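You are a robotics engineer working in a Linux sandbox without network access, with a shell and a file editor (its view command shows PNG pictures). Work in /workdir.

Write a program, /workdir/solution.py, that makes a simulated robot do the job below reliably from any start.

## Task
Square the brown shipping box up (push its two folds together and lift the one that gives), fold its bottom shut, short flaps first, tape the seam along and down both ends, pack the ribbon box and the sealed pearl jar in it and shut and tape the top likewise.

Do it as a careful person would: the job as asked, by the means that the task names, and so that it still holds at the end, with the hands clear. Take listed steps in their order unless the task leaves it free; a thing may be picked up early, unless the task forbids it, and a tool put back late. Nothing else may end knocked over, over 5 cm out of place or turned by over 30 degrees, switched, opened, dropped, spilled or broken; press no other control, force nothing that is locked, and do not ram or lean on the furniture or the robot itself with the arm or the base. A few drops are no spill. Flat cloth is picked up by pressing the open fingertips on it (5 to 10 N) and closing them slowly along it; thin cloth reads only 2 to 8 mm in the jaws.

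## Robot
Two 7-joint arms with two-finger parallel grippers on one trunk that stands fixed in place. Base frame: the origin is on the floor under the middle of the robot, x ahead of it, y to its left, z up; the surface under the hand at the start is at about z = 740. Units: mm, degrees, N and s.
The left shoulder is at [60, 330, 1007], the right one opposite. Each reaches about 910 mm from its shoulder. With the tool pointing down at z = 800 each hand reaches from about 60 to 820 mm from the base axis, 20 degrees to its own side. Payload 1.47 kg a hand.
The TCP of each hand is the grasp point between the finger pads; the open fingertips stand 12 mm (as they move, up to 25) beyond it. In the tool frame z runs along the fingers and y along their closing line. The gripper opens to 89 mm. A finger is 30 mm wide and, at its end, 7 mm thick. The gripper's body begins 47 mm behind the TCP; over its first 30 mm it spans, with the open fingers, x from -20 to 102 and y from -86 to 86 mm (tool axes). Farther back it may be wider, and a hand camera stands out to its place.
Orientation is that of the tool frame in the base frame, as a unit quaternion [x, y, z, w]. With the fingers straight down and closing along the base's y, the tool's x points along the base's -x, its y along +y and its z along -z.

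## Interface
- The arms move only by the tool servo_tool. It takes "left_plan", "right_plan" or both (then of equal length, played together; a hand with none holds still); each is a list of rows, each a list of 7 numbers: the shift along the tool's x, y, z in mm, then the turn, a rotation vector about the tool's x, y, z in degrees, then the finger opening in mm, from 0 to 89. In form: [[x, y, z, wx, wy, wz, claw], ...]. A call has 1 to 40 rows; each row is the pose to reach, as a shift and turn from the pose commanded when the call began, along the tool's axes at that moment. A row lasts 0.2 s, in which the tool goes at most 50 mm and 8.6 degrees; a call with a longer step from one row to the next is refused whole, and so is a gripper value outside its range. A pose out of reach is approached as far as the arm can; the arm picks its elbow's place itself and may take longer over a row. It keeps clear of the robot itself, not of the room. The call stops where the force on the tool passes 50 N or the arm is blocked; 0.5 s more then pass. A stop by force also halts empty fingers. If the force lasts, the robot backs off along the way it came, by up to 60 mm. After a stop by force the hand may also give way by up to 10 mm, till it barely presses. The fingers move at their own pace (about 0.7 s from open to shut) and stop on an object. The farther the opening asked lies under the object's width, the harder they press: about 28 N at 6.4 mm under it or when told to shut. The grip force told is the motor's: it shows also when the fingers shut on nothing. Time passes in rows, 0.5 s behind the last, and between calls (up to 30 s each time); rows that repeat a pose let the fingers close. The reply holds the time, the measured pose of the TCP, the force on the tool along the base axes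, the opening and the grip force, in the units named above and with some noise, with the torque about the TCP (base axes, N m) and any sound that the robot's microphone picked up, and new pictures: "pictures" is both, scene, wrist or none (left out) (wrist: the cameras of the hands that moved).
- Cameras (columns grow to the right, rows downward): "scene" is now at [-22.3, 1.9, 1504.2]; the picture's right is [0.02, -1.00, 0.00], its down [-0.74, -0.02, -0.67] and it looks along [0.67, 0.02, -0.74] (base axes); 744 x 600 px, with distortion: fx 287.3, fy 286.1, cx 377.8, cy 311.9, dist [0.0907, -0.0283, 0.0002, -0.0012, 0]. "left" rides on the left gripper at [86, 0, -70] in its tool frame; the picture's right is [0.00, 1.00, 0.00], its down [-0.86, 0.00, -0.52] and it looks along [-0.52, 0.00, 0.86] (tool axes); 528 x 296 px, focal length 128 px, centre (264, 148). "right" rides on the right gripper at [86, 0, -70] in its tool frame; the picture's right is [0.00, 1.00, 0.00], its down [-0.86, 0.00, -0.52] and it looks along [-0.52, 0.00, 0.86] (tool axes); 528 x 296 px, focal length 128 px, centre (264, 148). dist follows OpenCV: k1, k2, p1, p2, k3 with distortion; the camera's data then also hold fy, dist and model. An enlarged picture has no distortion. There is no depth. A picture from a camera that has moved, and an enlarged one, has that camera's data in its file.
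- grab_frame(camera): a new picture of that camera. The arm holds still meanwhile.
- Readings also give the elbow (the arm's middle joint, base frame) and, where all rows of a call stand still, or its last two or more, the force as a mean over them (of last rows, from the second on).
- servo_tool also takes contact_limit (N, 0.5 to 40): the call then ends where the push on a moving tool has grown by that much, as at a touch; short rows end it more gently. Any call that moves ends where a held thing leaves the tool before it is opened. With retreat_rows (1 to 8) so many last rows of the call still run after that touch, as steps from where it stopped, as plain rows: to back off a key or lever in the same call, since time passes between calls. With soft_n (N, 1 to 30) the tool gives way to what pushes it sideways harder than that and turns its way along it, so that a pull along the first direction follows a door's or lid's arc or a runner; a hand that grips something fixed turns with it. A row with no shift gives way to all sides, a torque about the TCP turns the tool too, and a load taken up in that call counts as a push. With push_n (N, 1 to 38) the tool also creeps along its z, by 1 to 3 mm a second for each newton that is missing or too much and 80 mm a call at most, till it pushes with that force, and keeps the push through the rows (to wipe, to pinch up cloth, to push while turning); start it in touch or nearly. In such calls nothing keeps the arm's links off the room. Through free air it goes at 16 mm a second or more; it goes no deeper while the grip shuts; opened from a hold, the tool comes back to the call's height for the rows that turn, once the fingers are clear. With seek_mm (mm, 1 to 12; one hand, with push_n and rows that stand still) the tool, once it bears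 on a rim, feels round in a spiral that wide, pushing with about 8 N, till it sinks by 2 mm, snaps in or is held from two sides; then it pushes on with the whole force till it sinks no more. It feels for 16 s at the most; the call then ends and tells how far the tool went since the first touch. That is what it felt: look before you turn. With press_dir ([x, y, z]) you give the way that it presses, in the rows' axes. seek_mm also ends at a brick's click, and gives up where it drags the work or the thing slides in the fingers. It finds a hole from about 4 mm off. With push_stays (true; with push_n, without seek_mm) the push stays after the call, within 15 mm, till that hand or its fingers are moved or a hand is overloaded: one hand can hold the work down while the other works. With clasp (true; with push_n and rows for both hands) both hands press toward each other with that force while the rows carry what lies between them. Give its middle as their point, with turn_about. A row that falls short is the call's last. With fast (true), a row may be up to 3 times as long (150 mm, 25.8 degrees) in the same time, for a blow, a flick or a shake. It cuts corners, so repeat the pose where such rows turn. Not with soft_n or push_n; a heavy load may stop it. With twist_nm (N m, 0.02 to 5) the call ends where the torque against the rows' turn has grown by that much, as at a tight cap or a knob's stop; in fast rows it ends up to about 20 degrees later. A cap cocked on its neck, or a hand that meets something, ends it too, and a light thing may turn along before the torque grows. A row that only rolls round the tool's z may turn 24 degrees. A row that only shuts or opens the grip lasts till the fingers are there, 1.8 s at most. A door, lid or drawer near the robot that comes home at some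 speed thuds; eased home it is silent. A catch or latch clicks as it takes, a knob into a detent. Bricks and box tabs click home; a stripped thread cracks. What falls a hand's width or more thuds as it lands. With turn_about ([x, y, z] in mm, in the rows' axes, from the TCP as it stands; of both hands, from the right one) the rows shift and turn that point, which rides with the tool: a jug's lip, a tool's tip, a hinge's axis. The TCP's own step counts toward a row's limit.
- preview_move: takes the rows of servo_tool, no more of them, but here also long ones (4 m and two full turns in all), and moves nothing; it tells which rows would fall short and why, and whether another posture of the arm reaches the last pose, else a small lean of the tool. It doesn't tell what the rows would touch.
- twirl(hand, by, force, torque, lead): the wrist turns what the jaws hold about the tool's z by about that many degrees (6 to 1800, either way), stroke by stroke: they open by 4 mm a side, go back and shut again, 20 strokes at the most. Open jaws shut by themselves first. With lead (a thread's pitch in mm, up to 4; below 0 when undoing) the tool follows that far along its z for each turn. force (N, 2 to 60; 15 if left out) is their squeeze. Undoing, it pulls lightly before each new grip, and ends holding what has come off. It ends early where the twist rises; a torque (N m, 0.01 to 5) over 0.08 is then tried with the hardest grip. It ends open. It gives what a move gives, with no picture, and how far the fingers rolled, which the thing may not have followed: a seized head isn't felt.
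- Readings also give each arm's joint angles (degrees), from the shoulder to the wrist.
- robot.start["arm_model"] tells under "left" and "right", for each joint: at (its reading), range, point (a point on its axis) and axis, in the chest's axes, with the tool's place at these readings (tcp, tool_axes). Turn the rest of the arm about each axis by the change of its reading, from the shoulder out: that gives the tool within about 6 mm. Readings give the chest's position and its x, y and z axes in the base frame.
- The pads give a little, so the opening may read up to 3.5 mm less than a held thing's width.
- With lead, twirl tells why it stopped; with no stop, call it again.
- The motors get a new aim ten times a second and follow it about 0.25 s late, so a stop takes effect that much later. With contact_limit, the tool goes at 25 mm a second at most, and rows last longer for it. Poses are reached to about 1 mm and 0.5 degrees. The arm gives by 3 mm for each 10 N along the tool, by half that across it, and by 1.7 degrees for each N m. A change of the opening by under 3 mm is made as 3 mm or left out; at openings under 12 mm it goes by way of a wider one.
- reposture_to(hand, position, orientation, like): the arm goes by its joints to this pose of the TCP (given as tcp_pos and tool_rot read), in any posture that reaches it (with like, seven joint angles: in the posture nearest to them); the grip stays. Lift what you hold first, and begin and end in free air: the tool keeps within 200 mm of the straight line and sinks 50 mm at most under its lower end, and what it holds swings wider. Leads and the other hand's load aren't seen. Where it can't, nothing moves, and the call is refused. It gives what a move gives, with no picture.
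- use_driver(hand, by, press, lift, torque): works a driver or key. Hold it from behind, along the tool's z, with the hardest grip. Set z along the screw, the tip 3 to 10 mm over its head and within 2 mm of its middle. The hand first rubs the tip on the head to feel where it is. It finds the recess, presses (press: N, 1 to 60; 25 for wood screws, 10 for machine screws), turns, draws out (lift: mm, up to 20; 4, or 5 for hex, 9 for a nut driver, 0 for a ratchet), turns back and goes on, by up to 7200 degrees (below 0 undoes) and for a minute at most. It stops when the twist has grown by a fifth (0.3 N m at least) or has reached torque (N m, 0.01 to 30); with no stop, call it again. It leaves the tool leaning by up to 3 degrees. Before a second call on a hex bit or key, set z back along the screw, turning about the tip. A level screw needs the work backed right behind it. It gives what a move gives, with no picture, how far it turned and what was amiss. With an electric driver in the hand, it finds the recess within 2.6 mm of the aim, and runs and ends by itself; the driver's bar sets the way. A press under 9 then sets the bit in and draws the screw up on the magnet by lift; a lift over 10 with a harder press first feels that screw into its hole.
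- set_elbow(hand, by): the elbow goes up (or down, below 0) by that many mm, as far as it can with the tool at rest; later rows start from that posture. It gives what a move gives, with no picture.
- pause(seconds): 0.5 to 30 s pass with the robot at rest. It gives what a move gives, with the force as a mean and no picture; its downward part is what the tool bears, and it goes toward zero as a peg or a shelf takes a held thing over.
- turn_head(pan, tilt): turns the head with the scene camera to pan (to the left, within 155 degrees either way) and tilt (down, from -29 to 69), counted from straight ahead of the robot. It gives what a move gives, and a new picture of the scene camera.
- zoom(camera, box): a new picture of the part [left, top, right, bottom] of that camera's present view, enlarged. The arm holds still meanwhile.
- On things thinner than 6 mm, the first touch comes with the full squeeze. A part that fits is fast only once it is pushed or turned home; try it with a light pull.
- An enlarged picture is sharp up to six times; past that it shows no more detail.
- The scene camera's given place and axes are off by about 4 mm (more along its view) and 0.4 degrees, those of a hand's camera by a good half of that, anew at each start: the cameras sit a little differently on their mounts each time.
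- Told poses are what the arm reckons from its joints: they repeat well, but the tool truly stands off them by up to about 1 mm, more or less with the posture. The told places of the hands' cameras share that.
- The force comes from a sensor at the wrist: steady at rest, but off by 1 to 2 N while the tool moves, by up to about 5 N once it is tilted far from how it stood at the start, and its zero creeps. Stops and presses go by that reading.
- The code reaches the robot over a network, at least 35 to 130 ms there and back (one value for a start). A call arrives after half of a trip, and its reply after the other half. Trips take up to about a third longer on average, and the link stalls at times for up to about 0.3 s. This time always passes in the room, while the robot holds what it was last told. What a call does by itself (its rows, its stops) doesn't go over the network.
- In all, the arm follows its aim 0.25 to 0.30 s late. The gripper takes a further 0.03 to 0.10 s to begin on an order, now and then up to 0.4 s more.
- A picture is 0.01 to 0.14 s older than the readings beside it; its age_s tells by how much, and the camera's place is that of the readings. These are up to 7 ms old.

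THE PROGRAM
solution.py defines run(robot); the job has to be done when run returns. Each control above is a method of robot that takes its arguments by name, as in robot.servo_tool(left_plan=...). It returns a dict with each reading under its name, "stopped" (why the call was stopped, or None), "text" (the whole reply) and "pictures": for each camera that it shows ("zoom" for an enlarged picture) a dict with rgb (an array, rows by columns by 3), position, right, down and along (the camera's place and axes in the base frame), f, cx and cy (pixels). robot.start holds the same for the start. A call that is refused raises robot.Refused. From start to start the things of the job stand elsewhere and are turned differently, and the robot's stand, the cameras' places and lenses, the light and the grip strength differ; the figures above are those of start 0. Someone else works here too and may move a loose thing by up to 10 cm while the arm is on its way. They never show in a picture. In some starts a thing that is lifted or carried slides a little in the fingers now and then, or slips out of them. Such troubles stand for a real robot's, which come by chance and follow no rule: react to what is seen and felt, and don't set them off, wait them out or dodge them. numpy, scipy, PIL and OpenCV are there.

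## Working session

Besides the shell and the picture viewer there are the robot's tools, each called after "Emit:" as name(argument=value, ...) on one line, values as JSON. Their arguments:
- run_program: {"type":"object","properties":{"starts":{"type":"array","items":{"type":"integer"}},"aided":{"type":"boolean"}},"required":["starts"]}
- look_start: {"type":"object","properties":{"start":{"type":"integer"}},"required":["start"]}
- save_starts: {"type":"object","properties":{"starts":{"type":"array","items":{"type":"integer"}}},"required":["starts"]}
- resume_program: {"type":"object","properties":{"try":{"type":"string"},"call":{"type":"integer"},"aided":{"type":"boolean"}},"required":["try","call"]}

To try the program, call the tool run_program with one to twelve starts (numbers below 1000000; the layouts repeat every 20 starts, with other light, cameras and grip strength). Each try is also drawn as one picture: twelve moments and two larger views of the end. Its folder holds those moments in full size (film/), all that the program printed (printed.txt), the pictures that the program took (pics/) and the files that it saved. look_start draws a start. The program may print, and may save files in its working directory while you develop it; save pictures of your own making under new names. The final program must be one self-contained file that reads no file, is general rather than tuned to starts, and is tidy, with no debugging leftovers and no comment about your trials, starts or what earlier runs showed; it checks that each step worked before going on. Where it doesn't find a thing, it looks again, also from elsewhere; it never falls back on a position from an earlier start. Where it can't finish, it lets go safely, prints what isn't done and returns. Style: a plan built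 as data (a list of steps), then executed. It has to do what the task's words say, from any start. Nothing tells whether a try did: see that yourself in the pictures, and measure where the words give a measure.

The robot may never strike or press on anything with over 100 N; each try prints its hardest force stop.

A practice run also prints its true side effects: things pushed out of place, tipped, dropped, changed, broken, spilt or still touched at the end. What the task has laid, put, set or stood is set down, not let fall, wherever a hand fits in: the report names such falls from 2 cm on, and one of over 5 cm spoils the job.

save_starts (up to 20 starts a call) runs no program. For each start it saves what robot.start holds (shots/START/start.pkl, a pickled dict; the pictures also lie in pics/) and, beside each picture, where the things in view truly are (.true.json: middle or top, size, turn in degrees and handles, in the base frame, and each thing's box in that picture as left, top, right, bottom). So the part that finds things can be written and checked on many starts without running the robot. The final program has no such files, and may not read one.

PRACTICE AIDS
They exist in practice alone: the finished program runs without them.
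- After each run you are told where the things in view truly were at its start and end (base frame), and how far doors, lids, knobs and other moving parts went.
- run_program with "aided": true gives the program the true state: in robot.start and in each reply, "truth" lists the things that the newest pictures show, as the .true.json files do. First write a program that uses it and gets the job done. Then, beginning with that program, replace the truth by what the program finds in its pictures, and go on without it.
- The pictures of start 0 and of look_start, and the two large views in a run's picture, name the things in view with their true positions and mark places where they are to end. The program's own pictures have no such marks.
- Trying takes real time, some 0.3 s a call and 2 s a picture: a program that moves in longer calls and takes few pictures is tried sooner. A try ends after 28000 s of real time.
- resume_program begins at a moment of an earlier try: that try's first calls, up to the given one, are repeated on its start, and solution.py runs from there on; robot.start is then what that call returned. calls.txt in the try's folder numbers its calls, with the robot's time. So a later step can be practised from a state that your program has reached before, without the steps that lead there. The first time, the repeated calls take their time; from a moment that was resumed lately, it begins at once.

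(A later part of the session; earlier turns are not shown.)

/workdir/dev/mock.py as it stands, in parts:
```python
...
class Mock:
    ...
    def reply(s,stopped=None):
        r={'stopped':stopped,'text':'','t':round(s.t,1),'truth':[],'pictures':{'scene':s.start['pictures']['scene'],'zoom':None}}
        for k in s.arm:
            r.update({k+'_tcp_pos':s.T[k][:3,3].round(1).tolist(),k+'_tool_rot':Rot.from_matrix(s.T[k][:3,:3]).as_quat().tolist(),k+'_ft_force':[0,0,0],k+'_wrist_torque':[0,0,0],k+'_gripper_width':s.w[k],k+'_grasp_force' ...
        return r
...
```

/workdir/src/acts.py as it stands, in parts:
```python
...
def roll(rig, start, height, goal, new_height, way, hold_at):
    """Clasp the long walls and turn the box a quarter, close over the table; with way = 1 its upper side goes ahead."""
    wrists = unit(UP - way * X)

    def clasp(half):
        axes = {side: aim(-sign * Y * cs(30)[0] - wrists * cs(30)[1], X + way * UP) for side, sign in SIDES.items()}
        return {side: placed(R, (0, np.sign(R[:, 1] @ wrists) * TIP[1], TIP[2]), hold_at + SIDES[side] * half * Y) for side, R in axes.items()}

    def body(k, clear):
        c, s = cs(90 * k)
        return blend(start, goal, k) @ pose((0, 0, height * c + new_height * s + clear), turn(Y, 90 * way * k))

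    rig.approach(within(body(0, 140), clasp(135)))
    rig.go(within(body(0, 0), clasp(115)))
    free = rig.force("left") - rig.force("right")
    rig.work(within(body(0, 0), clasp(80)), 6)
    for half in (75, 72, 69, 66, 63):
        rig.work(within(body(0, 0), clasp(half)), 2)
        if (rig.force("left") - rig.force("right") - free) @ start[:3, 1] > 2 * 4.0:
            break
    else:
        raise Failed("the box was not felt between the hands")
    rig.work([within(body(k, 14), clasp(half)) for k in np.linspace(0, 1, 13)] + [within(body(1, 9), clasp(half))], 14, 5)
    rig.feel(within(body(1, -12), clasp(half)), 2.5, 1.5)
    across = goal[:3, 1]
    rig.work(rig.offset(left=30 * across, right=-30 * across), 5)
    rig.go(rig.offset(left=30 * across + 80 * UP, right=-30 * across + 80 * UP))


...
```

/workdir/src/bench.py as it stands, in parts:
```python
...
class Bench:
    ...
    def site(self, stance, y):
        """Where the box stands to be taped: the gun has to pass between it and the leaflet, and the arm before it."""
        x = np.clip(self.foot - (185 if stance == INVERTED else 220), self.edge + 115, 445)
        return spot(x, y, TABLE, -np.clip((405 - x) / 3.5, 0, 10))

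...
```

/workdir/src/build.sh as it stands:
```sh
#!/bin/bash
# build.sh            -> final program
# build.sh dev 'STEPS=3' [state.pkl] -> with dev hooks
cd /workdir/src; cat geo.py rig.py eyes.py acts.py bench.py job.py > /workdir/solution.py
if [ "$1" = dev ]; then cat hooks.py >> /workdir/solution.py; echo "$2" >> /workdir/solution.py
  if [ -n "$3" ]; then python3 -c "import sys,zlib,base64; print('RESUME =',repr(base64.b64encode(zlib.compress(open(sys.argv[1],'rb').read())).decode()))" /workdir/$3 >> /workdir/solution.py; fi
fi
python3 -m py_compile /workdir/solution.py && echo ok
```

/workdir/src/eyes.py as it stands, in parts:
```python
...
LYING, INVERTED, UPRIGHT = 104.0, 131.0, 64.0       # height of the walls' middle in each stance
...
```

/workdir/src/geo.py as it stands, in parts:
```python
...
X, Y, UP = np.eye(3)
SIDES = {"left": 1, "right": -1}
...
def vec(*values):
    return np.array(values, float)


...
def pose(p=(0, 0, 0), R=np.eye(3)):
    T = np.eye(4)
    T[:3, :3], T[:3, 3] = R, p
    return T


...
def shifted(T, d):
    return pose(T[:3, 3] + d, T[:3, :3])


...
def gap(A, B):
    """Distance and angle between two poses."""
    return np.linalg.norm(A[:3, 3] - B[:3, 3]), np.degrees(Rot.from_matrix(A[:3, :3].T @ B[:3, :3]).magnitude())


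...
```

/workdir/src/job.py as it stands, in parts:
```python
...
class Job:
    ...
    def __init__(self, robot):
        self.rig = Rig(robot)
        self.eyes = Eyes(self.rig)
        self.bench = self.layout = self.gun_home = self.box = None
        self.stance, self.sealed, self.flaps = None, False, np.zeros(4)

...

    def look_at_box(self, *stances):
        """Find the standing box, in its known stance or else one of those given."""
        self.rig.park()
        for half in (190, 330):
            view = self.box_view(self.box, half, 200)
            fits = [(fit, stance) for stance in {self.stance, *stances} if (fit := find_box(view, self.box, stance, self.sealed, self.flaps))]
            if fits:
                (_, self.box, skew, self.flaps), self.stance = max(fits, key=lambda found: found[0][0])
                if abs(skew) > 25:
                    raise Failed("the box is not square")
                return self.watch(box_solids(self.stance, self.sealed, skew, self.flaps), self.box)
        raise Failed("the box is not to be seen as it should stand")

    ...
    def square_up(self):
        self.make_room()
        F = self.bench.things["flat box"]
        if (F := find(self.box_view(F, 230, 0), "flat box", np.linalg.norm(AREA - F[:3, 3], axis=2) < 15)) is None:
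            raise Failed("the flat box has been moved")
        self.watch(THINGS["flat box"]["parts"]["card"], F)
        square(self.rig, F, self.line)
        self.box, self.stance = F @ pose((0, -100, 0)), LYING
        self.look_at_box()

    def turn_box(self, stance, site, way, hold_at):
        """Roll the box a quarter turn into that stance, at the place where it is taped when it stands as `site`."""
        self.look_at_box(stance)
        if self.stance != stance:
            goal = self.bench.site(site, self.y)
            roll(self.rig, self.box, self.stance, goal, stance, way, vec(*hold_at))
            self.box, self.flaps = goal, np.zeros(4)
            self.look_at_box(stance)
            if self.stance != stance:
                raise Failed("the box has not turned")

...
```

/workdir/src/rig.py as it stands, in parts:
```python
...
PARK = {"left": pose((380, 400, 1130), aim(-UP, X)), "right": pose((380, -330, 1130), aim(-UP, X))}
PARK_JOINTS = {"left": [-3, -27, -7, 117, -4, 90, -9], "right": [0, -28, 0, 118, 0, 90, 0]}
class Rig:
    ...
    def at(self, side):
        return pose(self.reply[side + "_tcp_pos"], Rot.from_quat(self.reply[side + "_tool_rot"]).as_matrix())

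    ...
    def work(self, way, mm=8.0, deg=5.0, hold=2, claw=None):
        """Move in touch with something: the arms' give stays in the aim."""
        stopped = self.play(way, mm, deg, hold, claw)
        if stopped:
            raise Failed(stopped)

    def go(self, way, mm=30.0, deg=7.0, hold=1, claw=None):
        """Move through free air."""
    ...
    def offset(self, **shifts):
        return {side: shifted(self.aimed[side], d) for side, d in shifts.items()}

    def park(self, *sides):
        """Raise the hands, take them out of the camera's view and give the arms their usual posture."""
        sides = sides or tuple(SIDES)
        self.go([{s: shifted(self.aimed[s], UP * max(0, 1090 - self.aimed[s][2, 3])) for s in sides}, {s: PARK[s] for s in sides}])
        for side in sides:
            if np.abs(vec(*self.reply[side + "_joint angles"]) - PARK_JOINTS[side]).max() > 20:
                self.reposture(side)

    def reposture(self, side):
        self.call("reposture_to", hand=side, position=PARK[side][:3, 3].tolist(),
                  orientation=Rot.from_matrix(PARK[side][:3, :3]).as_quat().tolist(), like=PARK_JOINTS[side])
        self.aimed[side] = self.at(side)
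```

Emit:
run_program(starts=[0,7], aided=true)

```text
start 0: the program ran to its end; ended at 119 s after 51 calls; force stops 0; side effects: none; picture: runs/042_start0/film.png
truly, at the start (base frame, mm): ribbon box middle [693.0, -241.0, 764.0], turned -74.0 degrees; brown shipping box inside top [450.0, 205.0, 813.0], turned -107.0 degrees; sealed pearl jar middle [437.0, -292.0, 771.0], turned 25.0 degrees; red tape gun middle [521.0, 445.0, 769.0], turned 2.0 degrees; brown shipping box left wall middle [511.0, 218.0, 748.0], turned to 2.0 degrees (shut 90.0, open 0.0); upper foot middle [500.0, -615.0, 753.0], turned -2.0 degrees; swift spindle middle [465.0, -517.0, 790.0], turned 90.0 degrees; brown shipping box left bottom flap middle [423.0, 245.0, 748.0], turned to 0.0 degrees (shut 90.0, open 0.0); brown shipping box left top flap middle [599.0, 190.0, 748.0], turned to 0.0 degrees (shut 90.0, open 0.0); bearing ring middle [525.0, -517.0, 768.0], turned 90.0 degrees; yarn peg middle [445.0, -465.0, 789.0], turned 90.0 degrees; yarn peg middle [495.0, -465.0, 789.0], turned 90.0 degrees; brown shipping box front bottom flap middle [410.0, 218.0, 742.0], turned to 0.0 degrees (shut 90.0, open 0.0); brown shipping box front top flap middle [594.0, 160.0, 742.0], turned to 0.0 degrees (shut 90.0, open 0.0); yarn peg middle [545.0, -465.0, 789.0], turned 90.0 degrees; bearing ring middle [585.0, -517.0, 768.0], turned 90.0 degrees
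truly, at the end (base frame, mm): brown shipping box middle [442.0, 132.0, 871.0], turned -178.0 degrees; ribbon box middle [693.0, -241.0, 764.0], turned -74.0 degrees; brown shipping box inside top [444.0, 60.0, 926.0], turned -178.0 degrees; sealed pearl jar middle [437.0, -292.0, 771.0], turned 25.0 degrees; brown shipping box front bottom flap middle [442.0, 132.0, 968.0], turned to 0.0 degrees (shut 90.0, open 0.0); brown shipping box back bottom flap middle [442.0, -12.0, 968.0], turned to 0.0 degrees (shut 90.0, open 0.0); yarn peg middle [445.0, -465.0, 789.0], turned 90.0 degrees; yarn peg middle [495.0, -465.0, 789.0], turned 90.0 degrees; brown shipping box right bottom flap middle [340.0, 57.0, 964.0], turned to 0.2 degrees (shut 90.0, open 0.0); yarn peg middle [545.0, -465.0, 789.0], turned 90.0 degrees; red tape gun middle [521.0, 445.0, 769.0], turned 2.0 degrees; swift spindle middle [465.0, -517.0, 790.0], turned 90.0 degrees; brown shipping box left bottom flap middle [544.0, 63.0, 964.0], turned to 0.0 degrees (shut 90.0, open 0.0); brown shipping box back wall middle [442.0, -12.0, 871.0], turned to 91.9 degrees (shut 90.0, open 0.0); yarn peg middle [595.0, -465.0, 789.0], turned 90.0 degrees; brown shipping box right wall middle [340.0, 56.0, 871.0], turned to 88.1 degrees (shut 90.0, open 0.0)
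truly, parts that move: brown shipping box left wall turns from 90 (shut) to 0 (open) degrees: 2 at the start, 2 to 135 on the way, 88.1 at the end; brown shipping box left bottom flap turns from 90 (shut) to 0 (open) degrees: 0 at the start, 0 to 0 on the way, 0 at the end; brown shipping box left top flap turns from 90 (shut) to 0 (open) degrees: 0 at the start, 0 to 0 on the way, 0 at the end; brown shipping box front bottom flap turns from 90 (shut) to 0 (open) degrees: 0 at the start, 0 to 0 on the way, 0 at the end; brown shipping box front top flap turns from 90 (shut) to 0 (open) degrees: 0 at the start, 0 to 0.2 on the way, 0.2 at the end; brown shipping box right wall turns from 90 (shut) to 0 (open) degrees: 2 at the start, 2 to 135 on the way, 88.1 at the end; brown shipping box back bottom flap turns from 90 (shut) to 0 (open) degrees: 0 at the start, 0 to 0 on the way, 0 at the end; brown shipping box back wall turns from 90 (shut) to 0 (open) degrees: 178 at the start, 45 to 178 on the way, 91.9 at the end
The box is packed and taped.

start 7: the program ran to its end; ended at 161 s after 68 calls; force stops 0; side effects: none; picture: runs/042_start7/film.png
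truly, at the start (base frame, mm): brown shipping box middle [378.0, 149.0, 742.0], turned -12.0 degrees; ribbon box middle [707.0, -98.0, 764.0], turned 5.0 degrees; brown shipping box inside top [366.0, 95.0, 813.0], turned -12.0 degrees; sealed pearl jar middle [415.0, -107.0, 771.0], turned 12.0 degrees; brown shipping box back top flap middle [535.0, 214.0, 751.0], turned to 0.0 degrees (shut 90.0, open 0.0); brown shipping box front top flap middle [398.0, 243.0, 742.0], turned to 0.0 degrees (shut 90.0, open 0.0); brown shipping box left top flap middle [368.0, 245.0, 748.0], turned to 0.0 degrees (shut 90.0, open 0.0); upper foot middle [450.0, -565.0, 753.0], turned -2.0 degrees; brown shipping box back wall middle [515.0, 119.0, 751.0], turned to 178.0 degrees (shut 90.0, open 0.0); lower foot middle [450.0, -755.0, 753.0], turned -90.0 degrees; brown shipping box left wall middle [348.0, 155.0, 748.0], turned to 2.0 degrees (shut 90.0, open 0.0); swift spindle middle [415.0, -467.0, 790.0], turned 90.0 degrees; bearing ring middle [475.0, -467.0, 768.0], turned 90.0 degrees; bearing ring middle [535.0, -467.0, 768.0], turned 90.0 degrees; red tape gun middle [486.0, 459.0, 769.0], turned -16.0 degrees; yarn peg middle [495.0, -415.0, 789.0], turned 90.0 degrees
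truly, at the end (base frame, mm): brown shipping box middle [443.0, 191.0, 871.0], turned -177.0 degrees; ribbon box middle [707.0, -98.0, 764.0], turned 5.0 degrees; brown shipping box inside top [446.0, 119.0, 926.0], turned -177.0 degrees; sealed pearl jar middle [415.0, -107.0, 771.0], turned 12.0 degrees; brown shipping box front bottom flap middle [443.0, 191.0, 968.0], turned to 0.0 degrees (shut 90.0, open 0.0); brown shipping box back bottom flap middle [439.0, 47.0, 968.0], turned to 0.5 degrees (shut 90.0, open 0.0); brown shipping box left bottom flap middle [543.0, 123.0, 964.0], turned to 0.0 degrees (shut 90.0, open 0.0); brown shipping box right bottom flap middle [339.0, 114.0, 964.0], turned to 0.2 degrees (shut 90.0, open 0.0); brown shipping box back wall middle [439.0, 47.0, 871.0], turned to 94.2 degrees (shut 90.0, open 0.0); brown shipping box left wall middle [543.0, 123.0, 871.0], turned to 85.8 degrees (shut 90.0, open 0.0); brown shipping box right wall middle [339.0, 114.0, 871.0], turned to 85.8 degrees (shut 90.0, open 0.0); brown shipping box front top flap middle [443.0, 191.0, 775.0], turned to 0.0 degrees (shut 90.0, open 0.0); brown shipping box back top flap middle [439.0, 47.0, 775.0], turned to 0.4 degrees (shut 90.0, open 0.0); brown shipping box left top flap middle [542.0, 123.0, 779.0], turned to 0.4 degrees (shut 90.0, open 0.0); red tape gun middle [486.0, 459.0, 769.0], turned -16.0 degrees; brown shipping box right top flap middle [339.0, 114.0, 779.0], turned to 0.0 degrees (shut 90.0, open 0.0)
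truly, parts that move: brown shipping box back top flap turns from 90 (shut) to 0 (open) degrees: 0 at the start, 0 to 0.4 on the way, 0.4 at the end; brown shipping box front top flap turns from 90 (shut) to 0 (open) degrees: 0 at the start, 0 to 0 on the way, 0 at the end; brown shipping box left top flap turns from 90 (shut) to 0 (open) degrees: 0 at the start, 0 to 0.4 on the way, 0.4 at the end; brown shipping box back wall turns from 90 (shut) to 0 (open) degrees: 178 at the start, 45 to 178 on the way, 94.2 at the end; brown shipping box left wall turns from 90 (shut) to 0 (open) degrees: 2 at the start, 2 to 135 on the way, 85.8 at the end; brown shipping box back bottom flap turns from 90 (shut) to 0 (open) degrees: 0 at the start, 0 to 0.5 on the way, 0.5 at the end; brown shipping box right bottom flap turns from 90 (shut) to 0 (open) degrees: -0 at the start, -0.1 to 0.2 on the way, 0.2 at the end; brown shipping box front bottom flap turns from 90 (shut) to 0 (open) degrees: 0 at the start, 0 to 0 on the way, 0 at the end
stand it bottom up: the right hand fell short of its place
CRASH Failed('the right hand fell short of its place') [('run', 1155), ('let_go', 1124), ('park', 184), ('go', 163)]
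```

```bash
cd /workdir && grep -v "^ *[0-9]* \{5\}" runs/042_start7/log.txt; tail -8 runs/042_start7/log.txt; grep -v "^ *[0-9]* \{5\}" runs/042_start0/log.txt; grep drag runs/042_start7/log.txt; tail -3 runs/042_start7/calls.txt | cut -c1-300
```

```text
   0 == 0 get ready t=0
  10 == 1 square the box up t=20
  12   find flat box ([445.8, 135.4], 78) ('err', [-0.1, 1.1], (-0.1))
  12   find tape gun ([607.4, 373.1], -15) ('err', [-1.2, 1.8], (0.5))
  12   find ribbon box ([704.6, -96.6], 4) ('err', [-2.4, 1.4], (-0.9))
  12   find pearl jar ([413.1, -106.4], 4) ('err', [-1.9, 0.6], (-8.5))
  12   layout 230.0 690.0 () (([445.0, 135.0], 15), (0, 120))
  22   find flat box ([449.3, 134.7], 28) ('err', [-0.5, 0.1], (0.6))
  22   find tape gun ([606.9, 372.2], -16) ('err', [-1.7, 0.9], (0.2))
  22   find ribbon box ([704.7, -96.9], 4) ('err', [-2.3, 1.1], (-1.1))
  22   find pearl jar ([412.6, -105.3], 1) ('err', [-2.4, 1.7], (-10.5))
  22   layout 230.0 690.0 () (([445.0, 135.0], 15), (0, 120))
  31   find flat box ([448.3, 134.8], 18) ('err', [-1.6, -0.6], (0.1))
  31   find tape gun ([607.4, 373.1], -15) ('err', [-1.2, 1.8], (0.5))
  31   find ribbon box ([704.9, -96.9], 3) ('err', [-2.1, 1.1], (-1.7))
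  31   find pearl jar ([413.0, -106.1], -1) ('err', [-2.0, 0.9], (-12.6))
  31   layout 230.0 690.0 () (([445.0, 135.0], 15), (0, 120))
  40   find flat box ([447.7, 134.2], 17) ('err', [-1.4, -1.0], (-0.0))
  40   find tape gun ([606.7, 372.1], -16) ('err', [-1.9, 0.8], (0.2))
  40   find ribbon box ([704.8, -96.7], 4) ('err', [-2.2, 1.3], (-1.5))
  40   find pearl jar ([412.6, -105.3], 4) ('err', [-2.4, 1.7], (-8.0))
  40   layout 230.0 690.0 () ('stay', (0, 120))
  41   find flat box ([446.6, 134.1], 17) ('err', [-2.5, -1.1], (0.1))
  54   box 104.0 (60846, [472.7, 62.7], (15.4), (11.0), [0.0, -0.0, 0.0, 0.0]) true None -74.0 lw=78
  54 == 2 stand it bottom up t=133
  56   box 104.0 (62454, [472.6, 62.4], (15.4), (11.2), [-0.0, -0.0, -0.0, 0.0]) true None -74.0 lw=78
  56   box 131.0 (57865, [441.7, 73.5], (17.3), (6.3), [-28.0, 0.0, 3.0, 17.0]) true None -74.0 lw=78
  67 !! FAILED the right hand fell short of its place [('turn_box', 1043), ('look_at_box', 983), ('park', 184), ('go', 163)]
  62     roll:536 l[428, 152, 864] F[-0.9, 3.8, 0.5] w0 r[480, -38, 864] F[0.1, -5.2, 1.2] w0   
  63     roll:541 l[467, 217, 901] F[0.6, 3.0, -0.9] w0 r[466, 23, 900] F[-0.7, -5.1, 1.4] w0   
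  64     roll:542 l[467, 217, 890] F[0.2, 1.2, -0.7] w0 r[466, 23, 888] F[-0.3, -3.3, 1.0] w0  stopped in row 10 (left hand): the force on the tool changed by as much as was asked; the commanded pose now lies on the row's line, as far along as the tool got 
  65     roll:544 l[465, 246, 889] F[0.0, -0.1, -0.5] w0 r[465, -6, 888] F[-0.1, -1.9, 1.3] w0   
  66     roll:545 l[466, 276, 969] F[0.0, -0.3, -0.4] w0 r[464, -37, 968] F[0.0, -1.9, 1.1] w0   
  67     park:184 l[466, 276, 1077] F[-0.2, -0.5, 0.1] w0 r[465, -37, 1090] F[0.1, -1.6, 1.6] w0   
  67 !! FAILED the right hand fell short of its place [('turn_box', 1043), ('look_at_box', 983), ('park', 184), ('go', 163)]
  68     park:184 l[466, 276, 1079] F[0.0, -0.5, -0.3] w0 r[465, -37, 1090] F[0.0, -1.7, 1.3] w0   
   0 == 0 get ready t=0
  10 == 1 square the box up t=20
  12   find flat box ([481.7, 123.3], -17) ('err', [-0.5, 1.3], (0.4))
  12   find tape gun ([662.8, 400.3], 2) ('err', [-1.9, 0.9], (0.2))
  12   find ribbon box ([694.7, -242.1], -73) ('err', [1.7, -1.1], (1.1))
  12   find pearl jar ([437.2, -292.2], 2) ('err', [0.2, -0.2], (-22.9))
  12   layout 280.0 730.0 () (([425.0, 105.0], 0), (0, 60))
  21   find flat box ([434.7, 108.8], -2) ('err', [-0.5, -0.5], (0.6))
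  21   find tape gun ([662.4, 401.1], 2) ('err', [-2.3, 1.6], (0.2))
  21   find ribbon box ([694.5, -242.0], -73) ('err', [1.5, -1.0], (1.2))
  21   find pearl jar ([437.2, -292.4], 1) ('err', [0.2, -0.4], (-24.2))
  21   layout 280.0 730.0 () ('stay', (-40, 60))
  22   find flat box ([433.9, 108.0], -2) ('err', [-1.3, -1.2], (0.7))
  35   box 104.0 (96153, [430.3, 28.8], (-3.4), (10.7), [19.0, 1.0, 0.0, 9.0]) true [401.0, 31.5, 841.5] -94.0 lw=78
  35 == 2 stand it bottom up t=86
  37   box 104.0 (93963, [430.4, 28.8], (-3.4), (10.7), [19.0, 1.0, 0.0, 9.0]) true [401.0, 31.5, 841.5] -94.0 lw=78
  37   box 131.0 (88037, [401.9, 26.3], (-0.9), (1.4), [21.0, 13.0, -9.0, 22.0]) true [401.0, 31.5, 841.5] -94.0 lw=78
  51   box 104.0 None true [442.0, 59.5, 899.5] -178.0 
  51   box 131.0 (74582, [442.6, 59.5], (1.8), (2.0), [0.0, -0.0, 0.0, 1.0]) true [442.0, 59.5, 899.5] -178.0 
  15     drag:471 l[401, 218, 789] F[0.0, -0.1, 0.2] w0 r[491, 52, 789] F[-0.2, -0.2, 0.2] w0   
  16     drag:474 l[401, 218, 776] F[-0.4, 0.2, 0.8] w0  stopped in row 9 (left hand): the force on the tool changed by as much as was asked; the commanded pose now lies on the row's line, as far along as the tool got 
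  17     drag:474 r[491, 52, 777] F[-0.1, -0.4, 0.9] w0  stopped in row 10 (right hand): the force on the tool changed by as much as was asked; the commanded pose now lies on the row's line, as far along as the tool got 
  18     drag:477 l[491, 223, 776] F[-1.0, 1.5, 3.5] w0 r[400, 57, 776] F[1.0, 0.1, 2.3] w0   
  19     drag:478 l[490, 223, 884] F[-0.1, -0.1, 0.0] w0 r[400, 57, 884] F[-0.1, -0.2, -0.4] w0   
  25     drag:471 l[439, 228, 789] F[0.0, 0.3, -0.2] w0 r[460, 41, 789] F[0.2, 0.1, 0.2] w0   
  26     drag:474 l[440, 228, 775] F[-0.1, 0.3, 1.1] w0  stopped in row 9 (left hand): the force on the tool changed by as much as was asked; the commanded pose now lies on the row's line, as far along as the tool got 
  27     drag:474 r[460, 41, 777] F[0.2, -0.1, 0.7] w0  stopped in row 9 (right hand): the force on the tool changed by as much as was asked; the commanded pose now lies on the row's line, as far along as the tool got 
  28     drag:477 l[455, 229, 775] F[-0.6, 0.5, 2.6] w0 r[434, 41, 777] F[1.4, -0.2, 2.2] w0   
  29     drag:478 l[455, 228, 884] F[-0.1, 0.1, -0.1] w0 r[434, 42, 884] F[0.1, -0.1, -0.3] w0   
  34     drag:471 l[446, 229, 789] F[0.0, 0.0, -0.4] w0 r[451, 41, 790] F[0.2, 0.0, -0.1] w0   
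  35     drag:474 l[446, 229, 775] F[-0.5, 0.4, 0.8] w0  stopped in row 9 (left hand): the force on the tool changed by as much as was asked; the commanded pose now lies on the row's line, as far along as the tool got 
  36     drag:474 r[451, 41, 777] F[-0.2, -0.1, 1.4] w0  stopped in row 10 (right hand): the force on the tool changed by as much as was asked; the commanded pose now lies on the row's line, as far along as the tool got 
  37     drag:477 l[447, 230, 775] F[-0.9, 0.2, 3.2] w0 r[443, 40, 777] F[1.7, 0.3, 2.5] w0   
  38     drag:478 l[448, 230, 884] F[-0.4, 0.2, -0.3] w0 r[443, 41, 884] F[0.2, -0.1, -0.1] w0   
66 158.2 s servo_tool
67 159.8 s servo_tool
68 160.6 s servo_tool
```

```bash
cd /workdir && python3 - <<'EOF'
s=open('src/rig.py').read()
a=s.index('    def park('); b=s.index('    def reposture(')
s=s[:a]+'''    def park(self):
        """Raise the hands, take them out of the camera's view and give the arms their usual posture."""
        if max(gap(self.at(side), PARK[side])[0] for side in SIDES) > 20:
            self.work({side: shifted(T, UP * max(0, 1050 - T[2, 3])) for side, T in self.aimed.items()}, 30, 7, 0)
            self.aimed = {side: self.at(side) for side in SIDES}
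            self.work(PARK, 30, 7, 1)
        for side in SIDES:
            if np.abs(vec(*self.reply[side + "_joint angles"]) - PARK_JOINTS[side]).max() > 20:
                self.reposture(side)
            self.aimed[side] = self.at(side)

'''+s[b:]
open('src/rig.py','w').write(s)
s=open('src/acts.py').read()
s=s.replace("    rig.go(rig.offset(left=30 * across + 80 * UP, right=-30 * across + 80 * UP))\n","    rig.go([rig.offset(left=50 * across + 70 * UP, right=-50 * across + 70 * UP), PARK])\n")
open('src/acts.py','w').write(s)
s=open('src/job.py').read()
s=s.replace('''    def look_at_box(self, *stances):
        """Find the standing box, in its known stance or else one of those given."""''','''    def look_at_box(self):
        """Find the standing box; after a roll it may be in either stance."""''')
s=s.replace("{self.stance, *stances}","{self.stance, self.meant}")
s=s.replace("key=lambda found: found[0][0])\n","key=lambda found: found[0][0])\n                self.meant = self.stance\n")
s=s.replace("self.stance, self.sealed, self.flaps = None, False, np.zeros(4)","self.stance, self.meant, self.sealed, self.flaps = LYING, LYING, False, np.zeros(4)")
s=s.replace("self.box, self.stance = F @ pose((0, -100, 0)), LYING","self.box = F @ pose((0, -100, 0))")
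s=s.replace('''        self.look_at_box(stance)
        if self.stance != stance:
            goal = self.bench.site(site, self.y)
            roll(self.rig, self.box, self.stance, goal, stance, way, vec(*hold_at))
            self.box, self.flaps = goal, np.zeros(4)
            self.look_at_box(stance)
''','''        self.look_at_box()
        if self.stance != stance:
            goal, self.meant, self.flaps = self.bench.site(site, self.y), stance, np.zeros(4)
            roll(self.rig, self.box, self.stance, goal, stance, way, vec(*hold_at))
            self.box = goal
            self.look_at_box()
''')
open('src/job.py','w').write(s)
EOF
cat > dev/lg.sh <<'EOF'
#!/bin/bash
# lg.sh RUN_startN [from to]: summary of log, or all lines with call numbers in range
f=/workdir/runs/$1/log.txt
if [ -z "$2" ]; then grep -v "^ *[0-9]* \{5\}\|  find " $f | cut -c1-200; else awk -v a=$2 -v b=$3 '$1>=a && $1<=b' $f | sed 's/stopped in row \([0-9]*\) ([a-z]* hand): the force on the tool changed.*got/TOUCH/; s/, /,/g; s/  */ /g' | cut -c1-190; fi
EOF
chmod +x dev/lg.sh; src/build.sh dev 'TRIES=1'
```

```text
ok
```

Emit:
run_program(starts=[0], aided=true)

```text
start 0: the program ran to its end; ended at 319 s after 158 calls; force stops 0; side effects: none; picture: runs/043_start0/film.png
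truly, at the start (base frame, mm): ribbon box middle [693.0, -241.0, 764.0], turned -74.0 degrees; brown shipping box inside top [450.0, 205.0, 813.0], turned -107.0 degrees; sealed pearl jar middle [437.0, -292.0, 771.0], turned 25.0 degrees; red tape gun middle [521.0, 445.0, 769.0], turned 2.0 degrees; brown shipping box left wall middle [511.0, 218.0, 748.0], turned to 2.0 degrees (shut 90.0, open 0.0); upper foot middle [500.0, -615.0, 753.0], turned -2.0 degrees; swift spindle middle [465.0, -517.0, 790.0], turned 90.0 degrees; brown shipping box left bottom flap middle [423.0, 245.0, 748.0], turned to 0.0 degrees (shut 90.0, open 0.0); brown shipping box left top flap middle [599.0, 190.0, 748.0], turned to 0.0 degrees (shut 90.0, open 0.0); bearing ring middle [525.0, -517.0, 768.0], turned 90.0 degrees; yarn peg middle [445.0, -465.0, 789.0], turned 90.0 degrees; yarn peg middle [495.0, -465.0, 789.0], turned 90.0 degrees; brown shipping box front bottom flap middle [410.0, 218.0, 742.0], turned to 0.0 degrees (shut 90.0, open 0.0); brown shipping box front top flap middle [594.0, 160.0, 742.0], turned to 0.0 degrees (shut 90.0, open 0.0); yarn peg middle [545.0, -465.0, 789.0], turned 90.0 degrees; bearing ring middle [585.0, -517.0, 768.0], turned 90.0 degrees
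truly, at the end (base frame, mm): brown shipping box middle [440.0, 135.0, 871.0], turned -177.0 degrees; ribbon box middle [693.0, -241.0, 764.0], turned -74.0 degrees; brown shipping box inside top [444.0, 63.0, 926.0], turned -177.0 degrees; sealed pearl jar middle [437.0, -292.0, 771.0], turned 25.0 degrees; brown shipping box front bottom flap middle [442.0, 99.0, 932.0], turned to 90.5 degrees (shut 90.0, open 0.0); yarn peg middle [445.0, -465.0, 789.0], turned 90.0 degrees; yarn peg middle [495.0, -465.0, 789.0], turned 90.0 degrees; yarn peg middle [545.0, -465.0, 789.0], turned 90.0 degrees; brown shipping box right bottom flap middle [375.0, 58.0, 925.0], turned to 95.8 degrees (shut 90.0, open 0.0); red tape gun middle [524.0, 444.0, 769.0], turned 2.0 degrees; swift spindle middle [465.0, -517.0, 790.0], turned 90.0 degrees; brown shipping box left bottom flap middle [507.0, 68.0, 925.0], turned to 95.8 degrees (shut 90.0, open 0.0); brown shipping box back bottom flap middle [440.0, 27.0, 932.0], turned to 90.5 degrees (shut 90.0, open 0.0); brown shipping box back wall middle [442.0, -9.0, 871.0], turned to 92.8 degrees (shut 90.0, open 0.0); yarn peg middle [595.0, -465.0, 789.0], turned 90.0 degrees; brown shipping box right wall middle [339.0, 57.0, 871.0], turned to 87.2 degrees (shut 90.0, open 0.0)
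truly, parts that move: brown shipping box left wall turns from 90 (shut) to 0 (open) degrees: 2 at the start, 2 to 135 on the way, 87.2 at the end; brown shipping box left bottom flap turns from 90 (shut) to 0 (open) degrees: 0 at the start, 0 to 169.6 on the way, 95.8 at the end; brown shipping box left top flap turns from 90 (shut) to 0 (open) degrees: 0 at the start, 0 to 0 on the way, 0 at the end; brown shipping box front bottom flap turns from 90 (shut) to 0 (open) degrees: 0 at the start, 0 to 90.5 on the way, 90.5 at the end; brown shipping box front top flap turns from 90 (shut) to 0 (open) degrees: 0 at the start, -0.5 to 3.4 on the way, 1.5 at the end; brown shipping box back bottom flap turns from 90 (shut) to 0 (open) degrees: 0 at the start, 0 to 90.5 on the way, 90.5 at the end; brown shipping box right wall turns from 90 (shut) to 0 (open) degrees: 2 at the start, 2 to 135 on the way, 87.2 at the end; brown shipping box back wall turns from 90 (shut) to 0 (open) degrees: 178 at the start, 45 to 178 on the way, 92.8 at the end
tape the bottom: the roller does not bear on the box
Not done: tape the bottom; lay the box on its end; stand it upright; open its top wide; pack the ribbon box; pack the pearl jar; fold the top's short flaps; fold the top's long flaps; tape the top
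```

```bash
cd /workdir; ls src dev; wc -l src/*.py
```

```text
dev:
base.py
box.py
e1.py
e10.py
e11.py
e12.py
e13.py
e14.py
e15.py
e16.py
e17.py
e18.py
e2.py
e3.py
e4.py
e5.py
e6.py
e7.py
e8.py
e9.py
fitik.py
ghost.py
gun.py
kin.py
lg.sh
mk.sh
mock.py
mont.py
mounts.pkl
obs.py
off.py
show.sh
steps.py
t1.py
t2.py
t3.py
t4.py
v1.py
v10.py
v11.py
v12.py
v13.py
v2.py
v3.py
v4.py
v5.py
v6.py
v7.py
v8.py
v9.py
viz.py

src:
acts.py
bench.py
build.sh
devx.py
eyes.py
geo.py
hooks.py
job.py
mk.sh
rig.py
tail.py
x1.py
x2.py
x3.py
  343 src/acts.py
  120 src/bench.py
   99 src/devx.py
  265 src/eyes.py
   84 src/geo.py
  119 src/hooks.py
  240 src/job.py
  111 src/rig.py
    8 src/tail.py
    8 src/x1.py
   23 src/x2.py
   25 src/x3.py
 1445 total
```

```bash
cd /workdir; cat dev/lg.sh; dev/lg.sh 043_start0
```

```text
#!/bin/bash
# lg.sh RUN_startN [from to]: summary of log, or all lines with call numbers in range
f=/workdir/runs/$1/log.txt
if [ -z "$2" ]; then grep -v "^ *[0-9]* \{5\}\|  find " $f | cut -c1-200; else awk -v a=$2 -v b=$3 '$1>=a && $1<=b' $f | sed 's/stopped in row \([0-9]*\) ([a-z]* hand): the force on the tool changed.*got/TOUCH/; s/, /,/g; s/  */ /g' | cut -c1-190; fi
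   0 == 0 get ready t=0
  11 == 1 square the box up t=21
  12   layout 280.0 730.0 () (([425.0, 105.0], 0), (0, 60))
  22   layout 280.0 725.0 () ('stay', (-40, 60))
  37   box 104.0 (95665, [430.5, 28.9], (-1.7), (10.8), [10.0, -4.0, -2.0, -0.0]) true [400.0, 31.0, 841.5] -92.0 lw=78
  37 == 2 stand it bottom up t=86
  38   box 104.0 (96668, [430.4, 28.8], (-1.8), (10.7), [10.0, -3.0, -1.0, 0.0]) true [400.0, 31.0, 841.5] -92.0 lw=78
  51   box 104.0 (69727, [471.1, 59.4], (1.3), (0.0), [0.0, 0.0, 0.0, 0.0]) true [441.5, 60.0, 899.5] -178.0 
  51   box 131.0 (73951, [442.0, 59.8], (1.9), (2.1), [0.0, 2.0, 0.0, 1.0]) true [441.5, 60.0, 899.5] -178.0 
  51 == 3 fold the bottom's short flaps t=116
  52   box 131.0 (76688, [442.0, 59.8], (1.9), (2.3), [0.0, 2.0, 0.0, 1.0]) true [441.5, 60.0, 899.5] -178.0 
  59 == 4 fold the bottom's long flaps t=140
  62   box 131.0 (81129, [440.8, 60.5], (3.1), (2.7), [90.0, 90.0, 0.0, 1.0]) true [440.5, 60.5, 928.0] -177.0 lbf=104 rbf=104
  69 == 5 tape the bottom t=160
  72   box 131.0 (82245, [441.0, 60.7], (2.9), (2.9), [90.0, 90.0, 75.0, 87.0]) true [440.5, 61.0, 899.5] -177.0 bbf=45 fbf=45 lbf=98 rbf=98
  81   slip [-1.0, 0.3, 2.1, -0.5] seen [-0.4, 3.4, -3.3]
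  83   slip [2.2, 0.4, 7.9, -0.2] seen [-0.4, 3.4, -3.3]
  86   slip [2.2, 0.7, 8.2, 0.2] seen [-0.4, 3.4, -3.3]
 119   slip [1.7, 0.5, 7.2, -0.6] seen [-0.4, 3.4, -3.3]
 148   slip [-0.9, 0.0, 6.2, -6.2] seen [-0.4, 3.4, -3.3]
 150   slip [-0.2, 0.7, 7.0, -0.6] seen [-0.4, 3.4, -3.3]
 155 !! FAILED the roller does not bear on the box [('tape', 1114), ('tape_seam', 794), ('settle', 764)]
```

```bash
cd /workdir; cat src/geo.py src/rig.py
```

```text
import cv2
import numpy as np
from scipy.optimize import minimize
from scipy.spatial.transform import Rotation as Rot

X, Y, UP = np.eye(3)
SIDES = {"left": 1, "right": -1}


class Failed(Exception):
    """A step did not work."""


# ---------------------------------------------------------------- geometry

def vec(*values):
    return np.array(values, float)


def unit(v):
    return v / np.linalg.norm(v)


def cs(deg):
    return np.cos(np.radians(deg)), np.sin(np.radians(deg))


def turn(axis, deg):
    return Rot.from_rotvec(axis * np.radians(deg)).as_matrix()


def pose(p=(0, 0, 0), R=np.eye(3)):
    T = np.eye(4)
    T[:3, :3], T[:3, 3] = R, p
    return T


def spot(x, y, z, yaw):
    return pose((x, y, z), turn(UP, yaw))


def yaw_of(T):
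    return np.degrees(np.arctan2(T[1, 0], T[0, 0]))


def carry(T, points):
    return np.asarray(points, float) @ T[:3, :3].T + T[:3, 3]


def shifted(T, d):
    return pose(T[:3, 3] + d, T[:3, :3])


def blend(A, B, k):
    w = Rot.from_matrix(A[:3, :3].T @ B[:3, :3]).as_rotvec()
    return pose(A[:3, 3] + k * (B[:3, 3] - A[:3, 3]), A[:3, :3] @ Rot.from_rotvec(k * w).as_matrix())


def gap(A, B):
    """Distance and angle between two poses."""
    return np.linalg.norm(A[:3, 3] - B[:3, 3]), np.degrees(Rot.from_matrix(A[:3, :3].T @ B[:3, :3]).magnitude())


def aim(z, camera):
    """Tool axes with the fingers along z and the camera's side toward `camera`."""
    z = unit(z)
    y = unit(np.cross(z, camera))
    return np.column_stack([np.cross(y, z), y, z])


def leaning(toward, deg, camera):
    """Tool axes with the fingers pointing down and `deg` toward a level direction."""
    c, s = cs(deg)
    return aim(toward * s - UP * c, camera)


def placed(R, local, point):
    """The pose with axes R whose own point `local` lies at `point`."""
    return pose(point - R @ local, R)


def within(T, poses):
    """Both hands' poses, given in the frame T, in the base frame."""
    return {side: T @ P for side, P in poses.items()}


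# ---------------------------------------------------------------- the arms

TIP = vec(15, 6, 24.4)          # corner of the shut fingers, in the tool frame
PARK = {"left": pose((380, 400, 1130), aim(-UP, X)), "right": pose((380, -330, 1130), aim(-UP, X))}
PARK_JOINTS = {"left": [-3, -27, -7, 117, -4, 90, -9], "right": [0, -28, 0, 118, 0, 90, 0]}


class Rig:
    """Moves the two hands through poses given in the base frame."""

    def __init__(self, robot):
        self.robot = robot
        self.reply = robot.start
        self.aimed = {side: self.at(side) for side in SIDES}
        self.claw = {side: 89.0 for side in SIDES}
        self.heard = ""
        self.confirm = lambda: None

    def at(self, side):
        return pose(self.reply[side + "_tcp_pos"], Rot.from_quat(self.reply[side + "_tool_rot"]).as_matrix())

    def force(self, side):
        return vec(*self.reply[side + "_ft_force"])

    def width(self, side):
        return self.reply[side + "_gripper_width"]

    def holds(self, side, width):
        return abs(self.width(side) - width) < 7 and self.reply[side + "_grasp_force"] > 4

    def call(self, name, **arguments):
        try:
            reply = getattr(self.robot, name)(**arguments)
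        except self.robot.Refused as refusal:
            raise Failed(f"{name} was refused: {refusal}") from refusal
        if "left_tcp_pos" in reply:
            self.reply = reply
        self.heard += "".join(line for line in reply["text"].splitlines() if line.startswith("heard"))
        return reply

    def play(self, way, mm, deg, hold, claw=None, **options):
        """Play a way (a list of {side: pose}) in even rows. Gives why it stopped, or None."""
        way = [way] if isinstance(way, dict) else way
        self.claw.update(claw or {})
        last = {side: self.aimed[side] for side in SIDES if side in (claw or {}) or any(side in w for w in way)}
        rows = []
        for poses in way:
            ahead = {**last, **poses}
            count = max(1, *(int(np.ceil(max(np.divide(gap(last[s], ahead[s]), (mm, deg))))) for s in last))
            rows += [{s: blend(last[s], ahead[s], (k + 1) / count) for s in last} for k in range(count)]
            last = ahead
        rows += [last] * hold
        for first in range(0, len(rows), 40):
            part, plans = rows[first:first + 40], {}
            for side in last:
                steps = [np.linalg.inv(self.aimed[side]) @ row[side] for row in part]
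                plans[side + "_plan"] = [[*S[:3, 3].tolist(), *Rot.from_matrix(S[:3, :3]).as_rotvec(degrees=True).tolist(),
                                          float(self.claw[side])] for S in steps]
            stopped = self.call("servo_tool", **plans, **options)["stopped"]
            self.aimed.update({side: self.at(side) for side in SIDES} if stopped else part[-1])
            if stopped:
                return stopped
        return None

    def work(self, way, mm=8.0, deg=5.0, hold=2, claw=None):
        """Move in touch with something: the arms' give stays in the aim."""
        stopped = self.play(way, mm, deg, hold, claw)
        if stopped:
            raise Failed(stopped)

    def go(self, way, mm=30.0, deg=7.0, hold=1, claw=None):
        """Move through free air."""
        self.work(way, mm, deg, hold, claw)
        for side in {side for poses in ([way] if isinstance(way, dict) else way) for side in poses}:
            if np.any(np.greater(gap(self.aimed[side], self.at(side)), (20, 6))):
                self.aimed[side] = self.at(side)
                raise Failed(f"the {side} hand fell short of its place")
            self.aimed[side] = self.at(side)

    def approach(self, way):
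        """Bring shut fingers near the box, and make sure that it is still where it was seen."""
        self.go(way, claw=dict.fromkeys(SIDES, 0))
        self.confirm()

    def feel(self, way, force=2.0, mm=2.0):
        """Move slowly until something is touched; tells whether it was."""
        return bool(self.play(way, mm, 2.0, 0, contact_limit=force))

    def grip(self, side, opening):
        self.work({}, hold=3, claw={side: opening})

    def offset(self, **shifts):
        return {side: shifted(self.aimed[side], d) for side, d in shifts.items()}

    def park(self):
        """Raise the hands, take them out of the camera's view and give the arms their usual posture."""
        if max(gap(self.at(side), PARK[side])[0] for side in SIDES) > 20:
            self.work({side: shifted(T, UP * max(0, 1050 - T[2, 3])) for side, T in self.aimed.items()}, 30, 7, 0)
            self.aimed = {side: self.at(side) for side in SIDES}
            self.work(PARK, 30, 7, 1)
        for side in SIDES:
            if np.abs(vec(*self.reply[side + "_joint angles"]) - PARK_JOINTS[side]).max() > 20:
                self.reposture(side)
            self.aimed[side] = self.at(side)

    def reposture(self, side):
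        self.call("reposture_to", hand=side, position=PARK[side][:3, 3].tolist(),
                  orientation=Rot.from_matrix(PARK[side][:3, :3]).as_quat().tolist(), like=PARK_JOINTS[side])
        self.aimed[side] = self.at(side)
```

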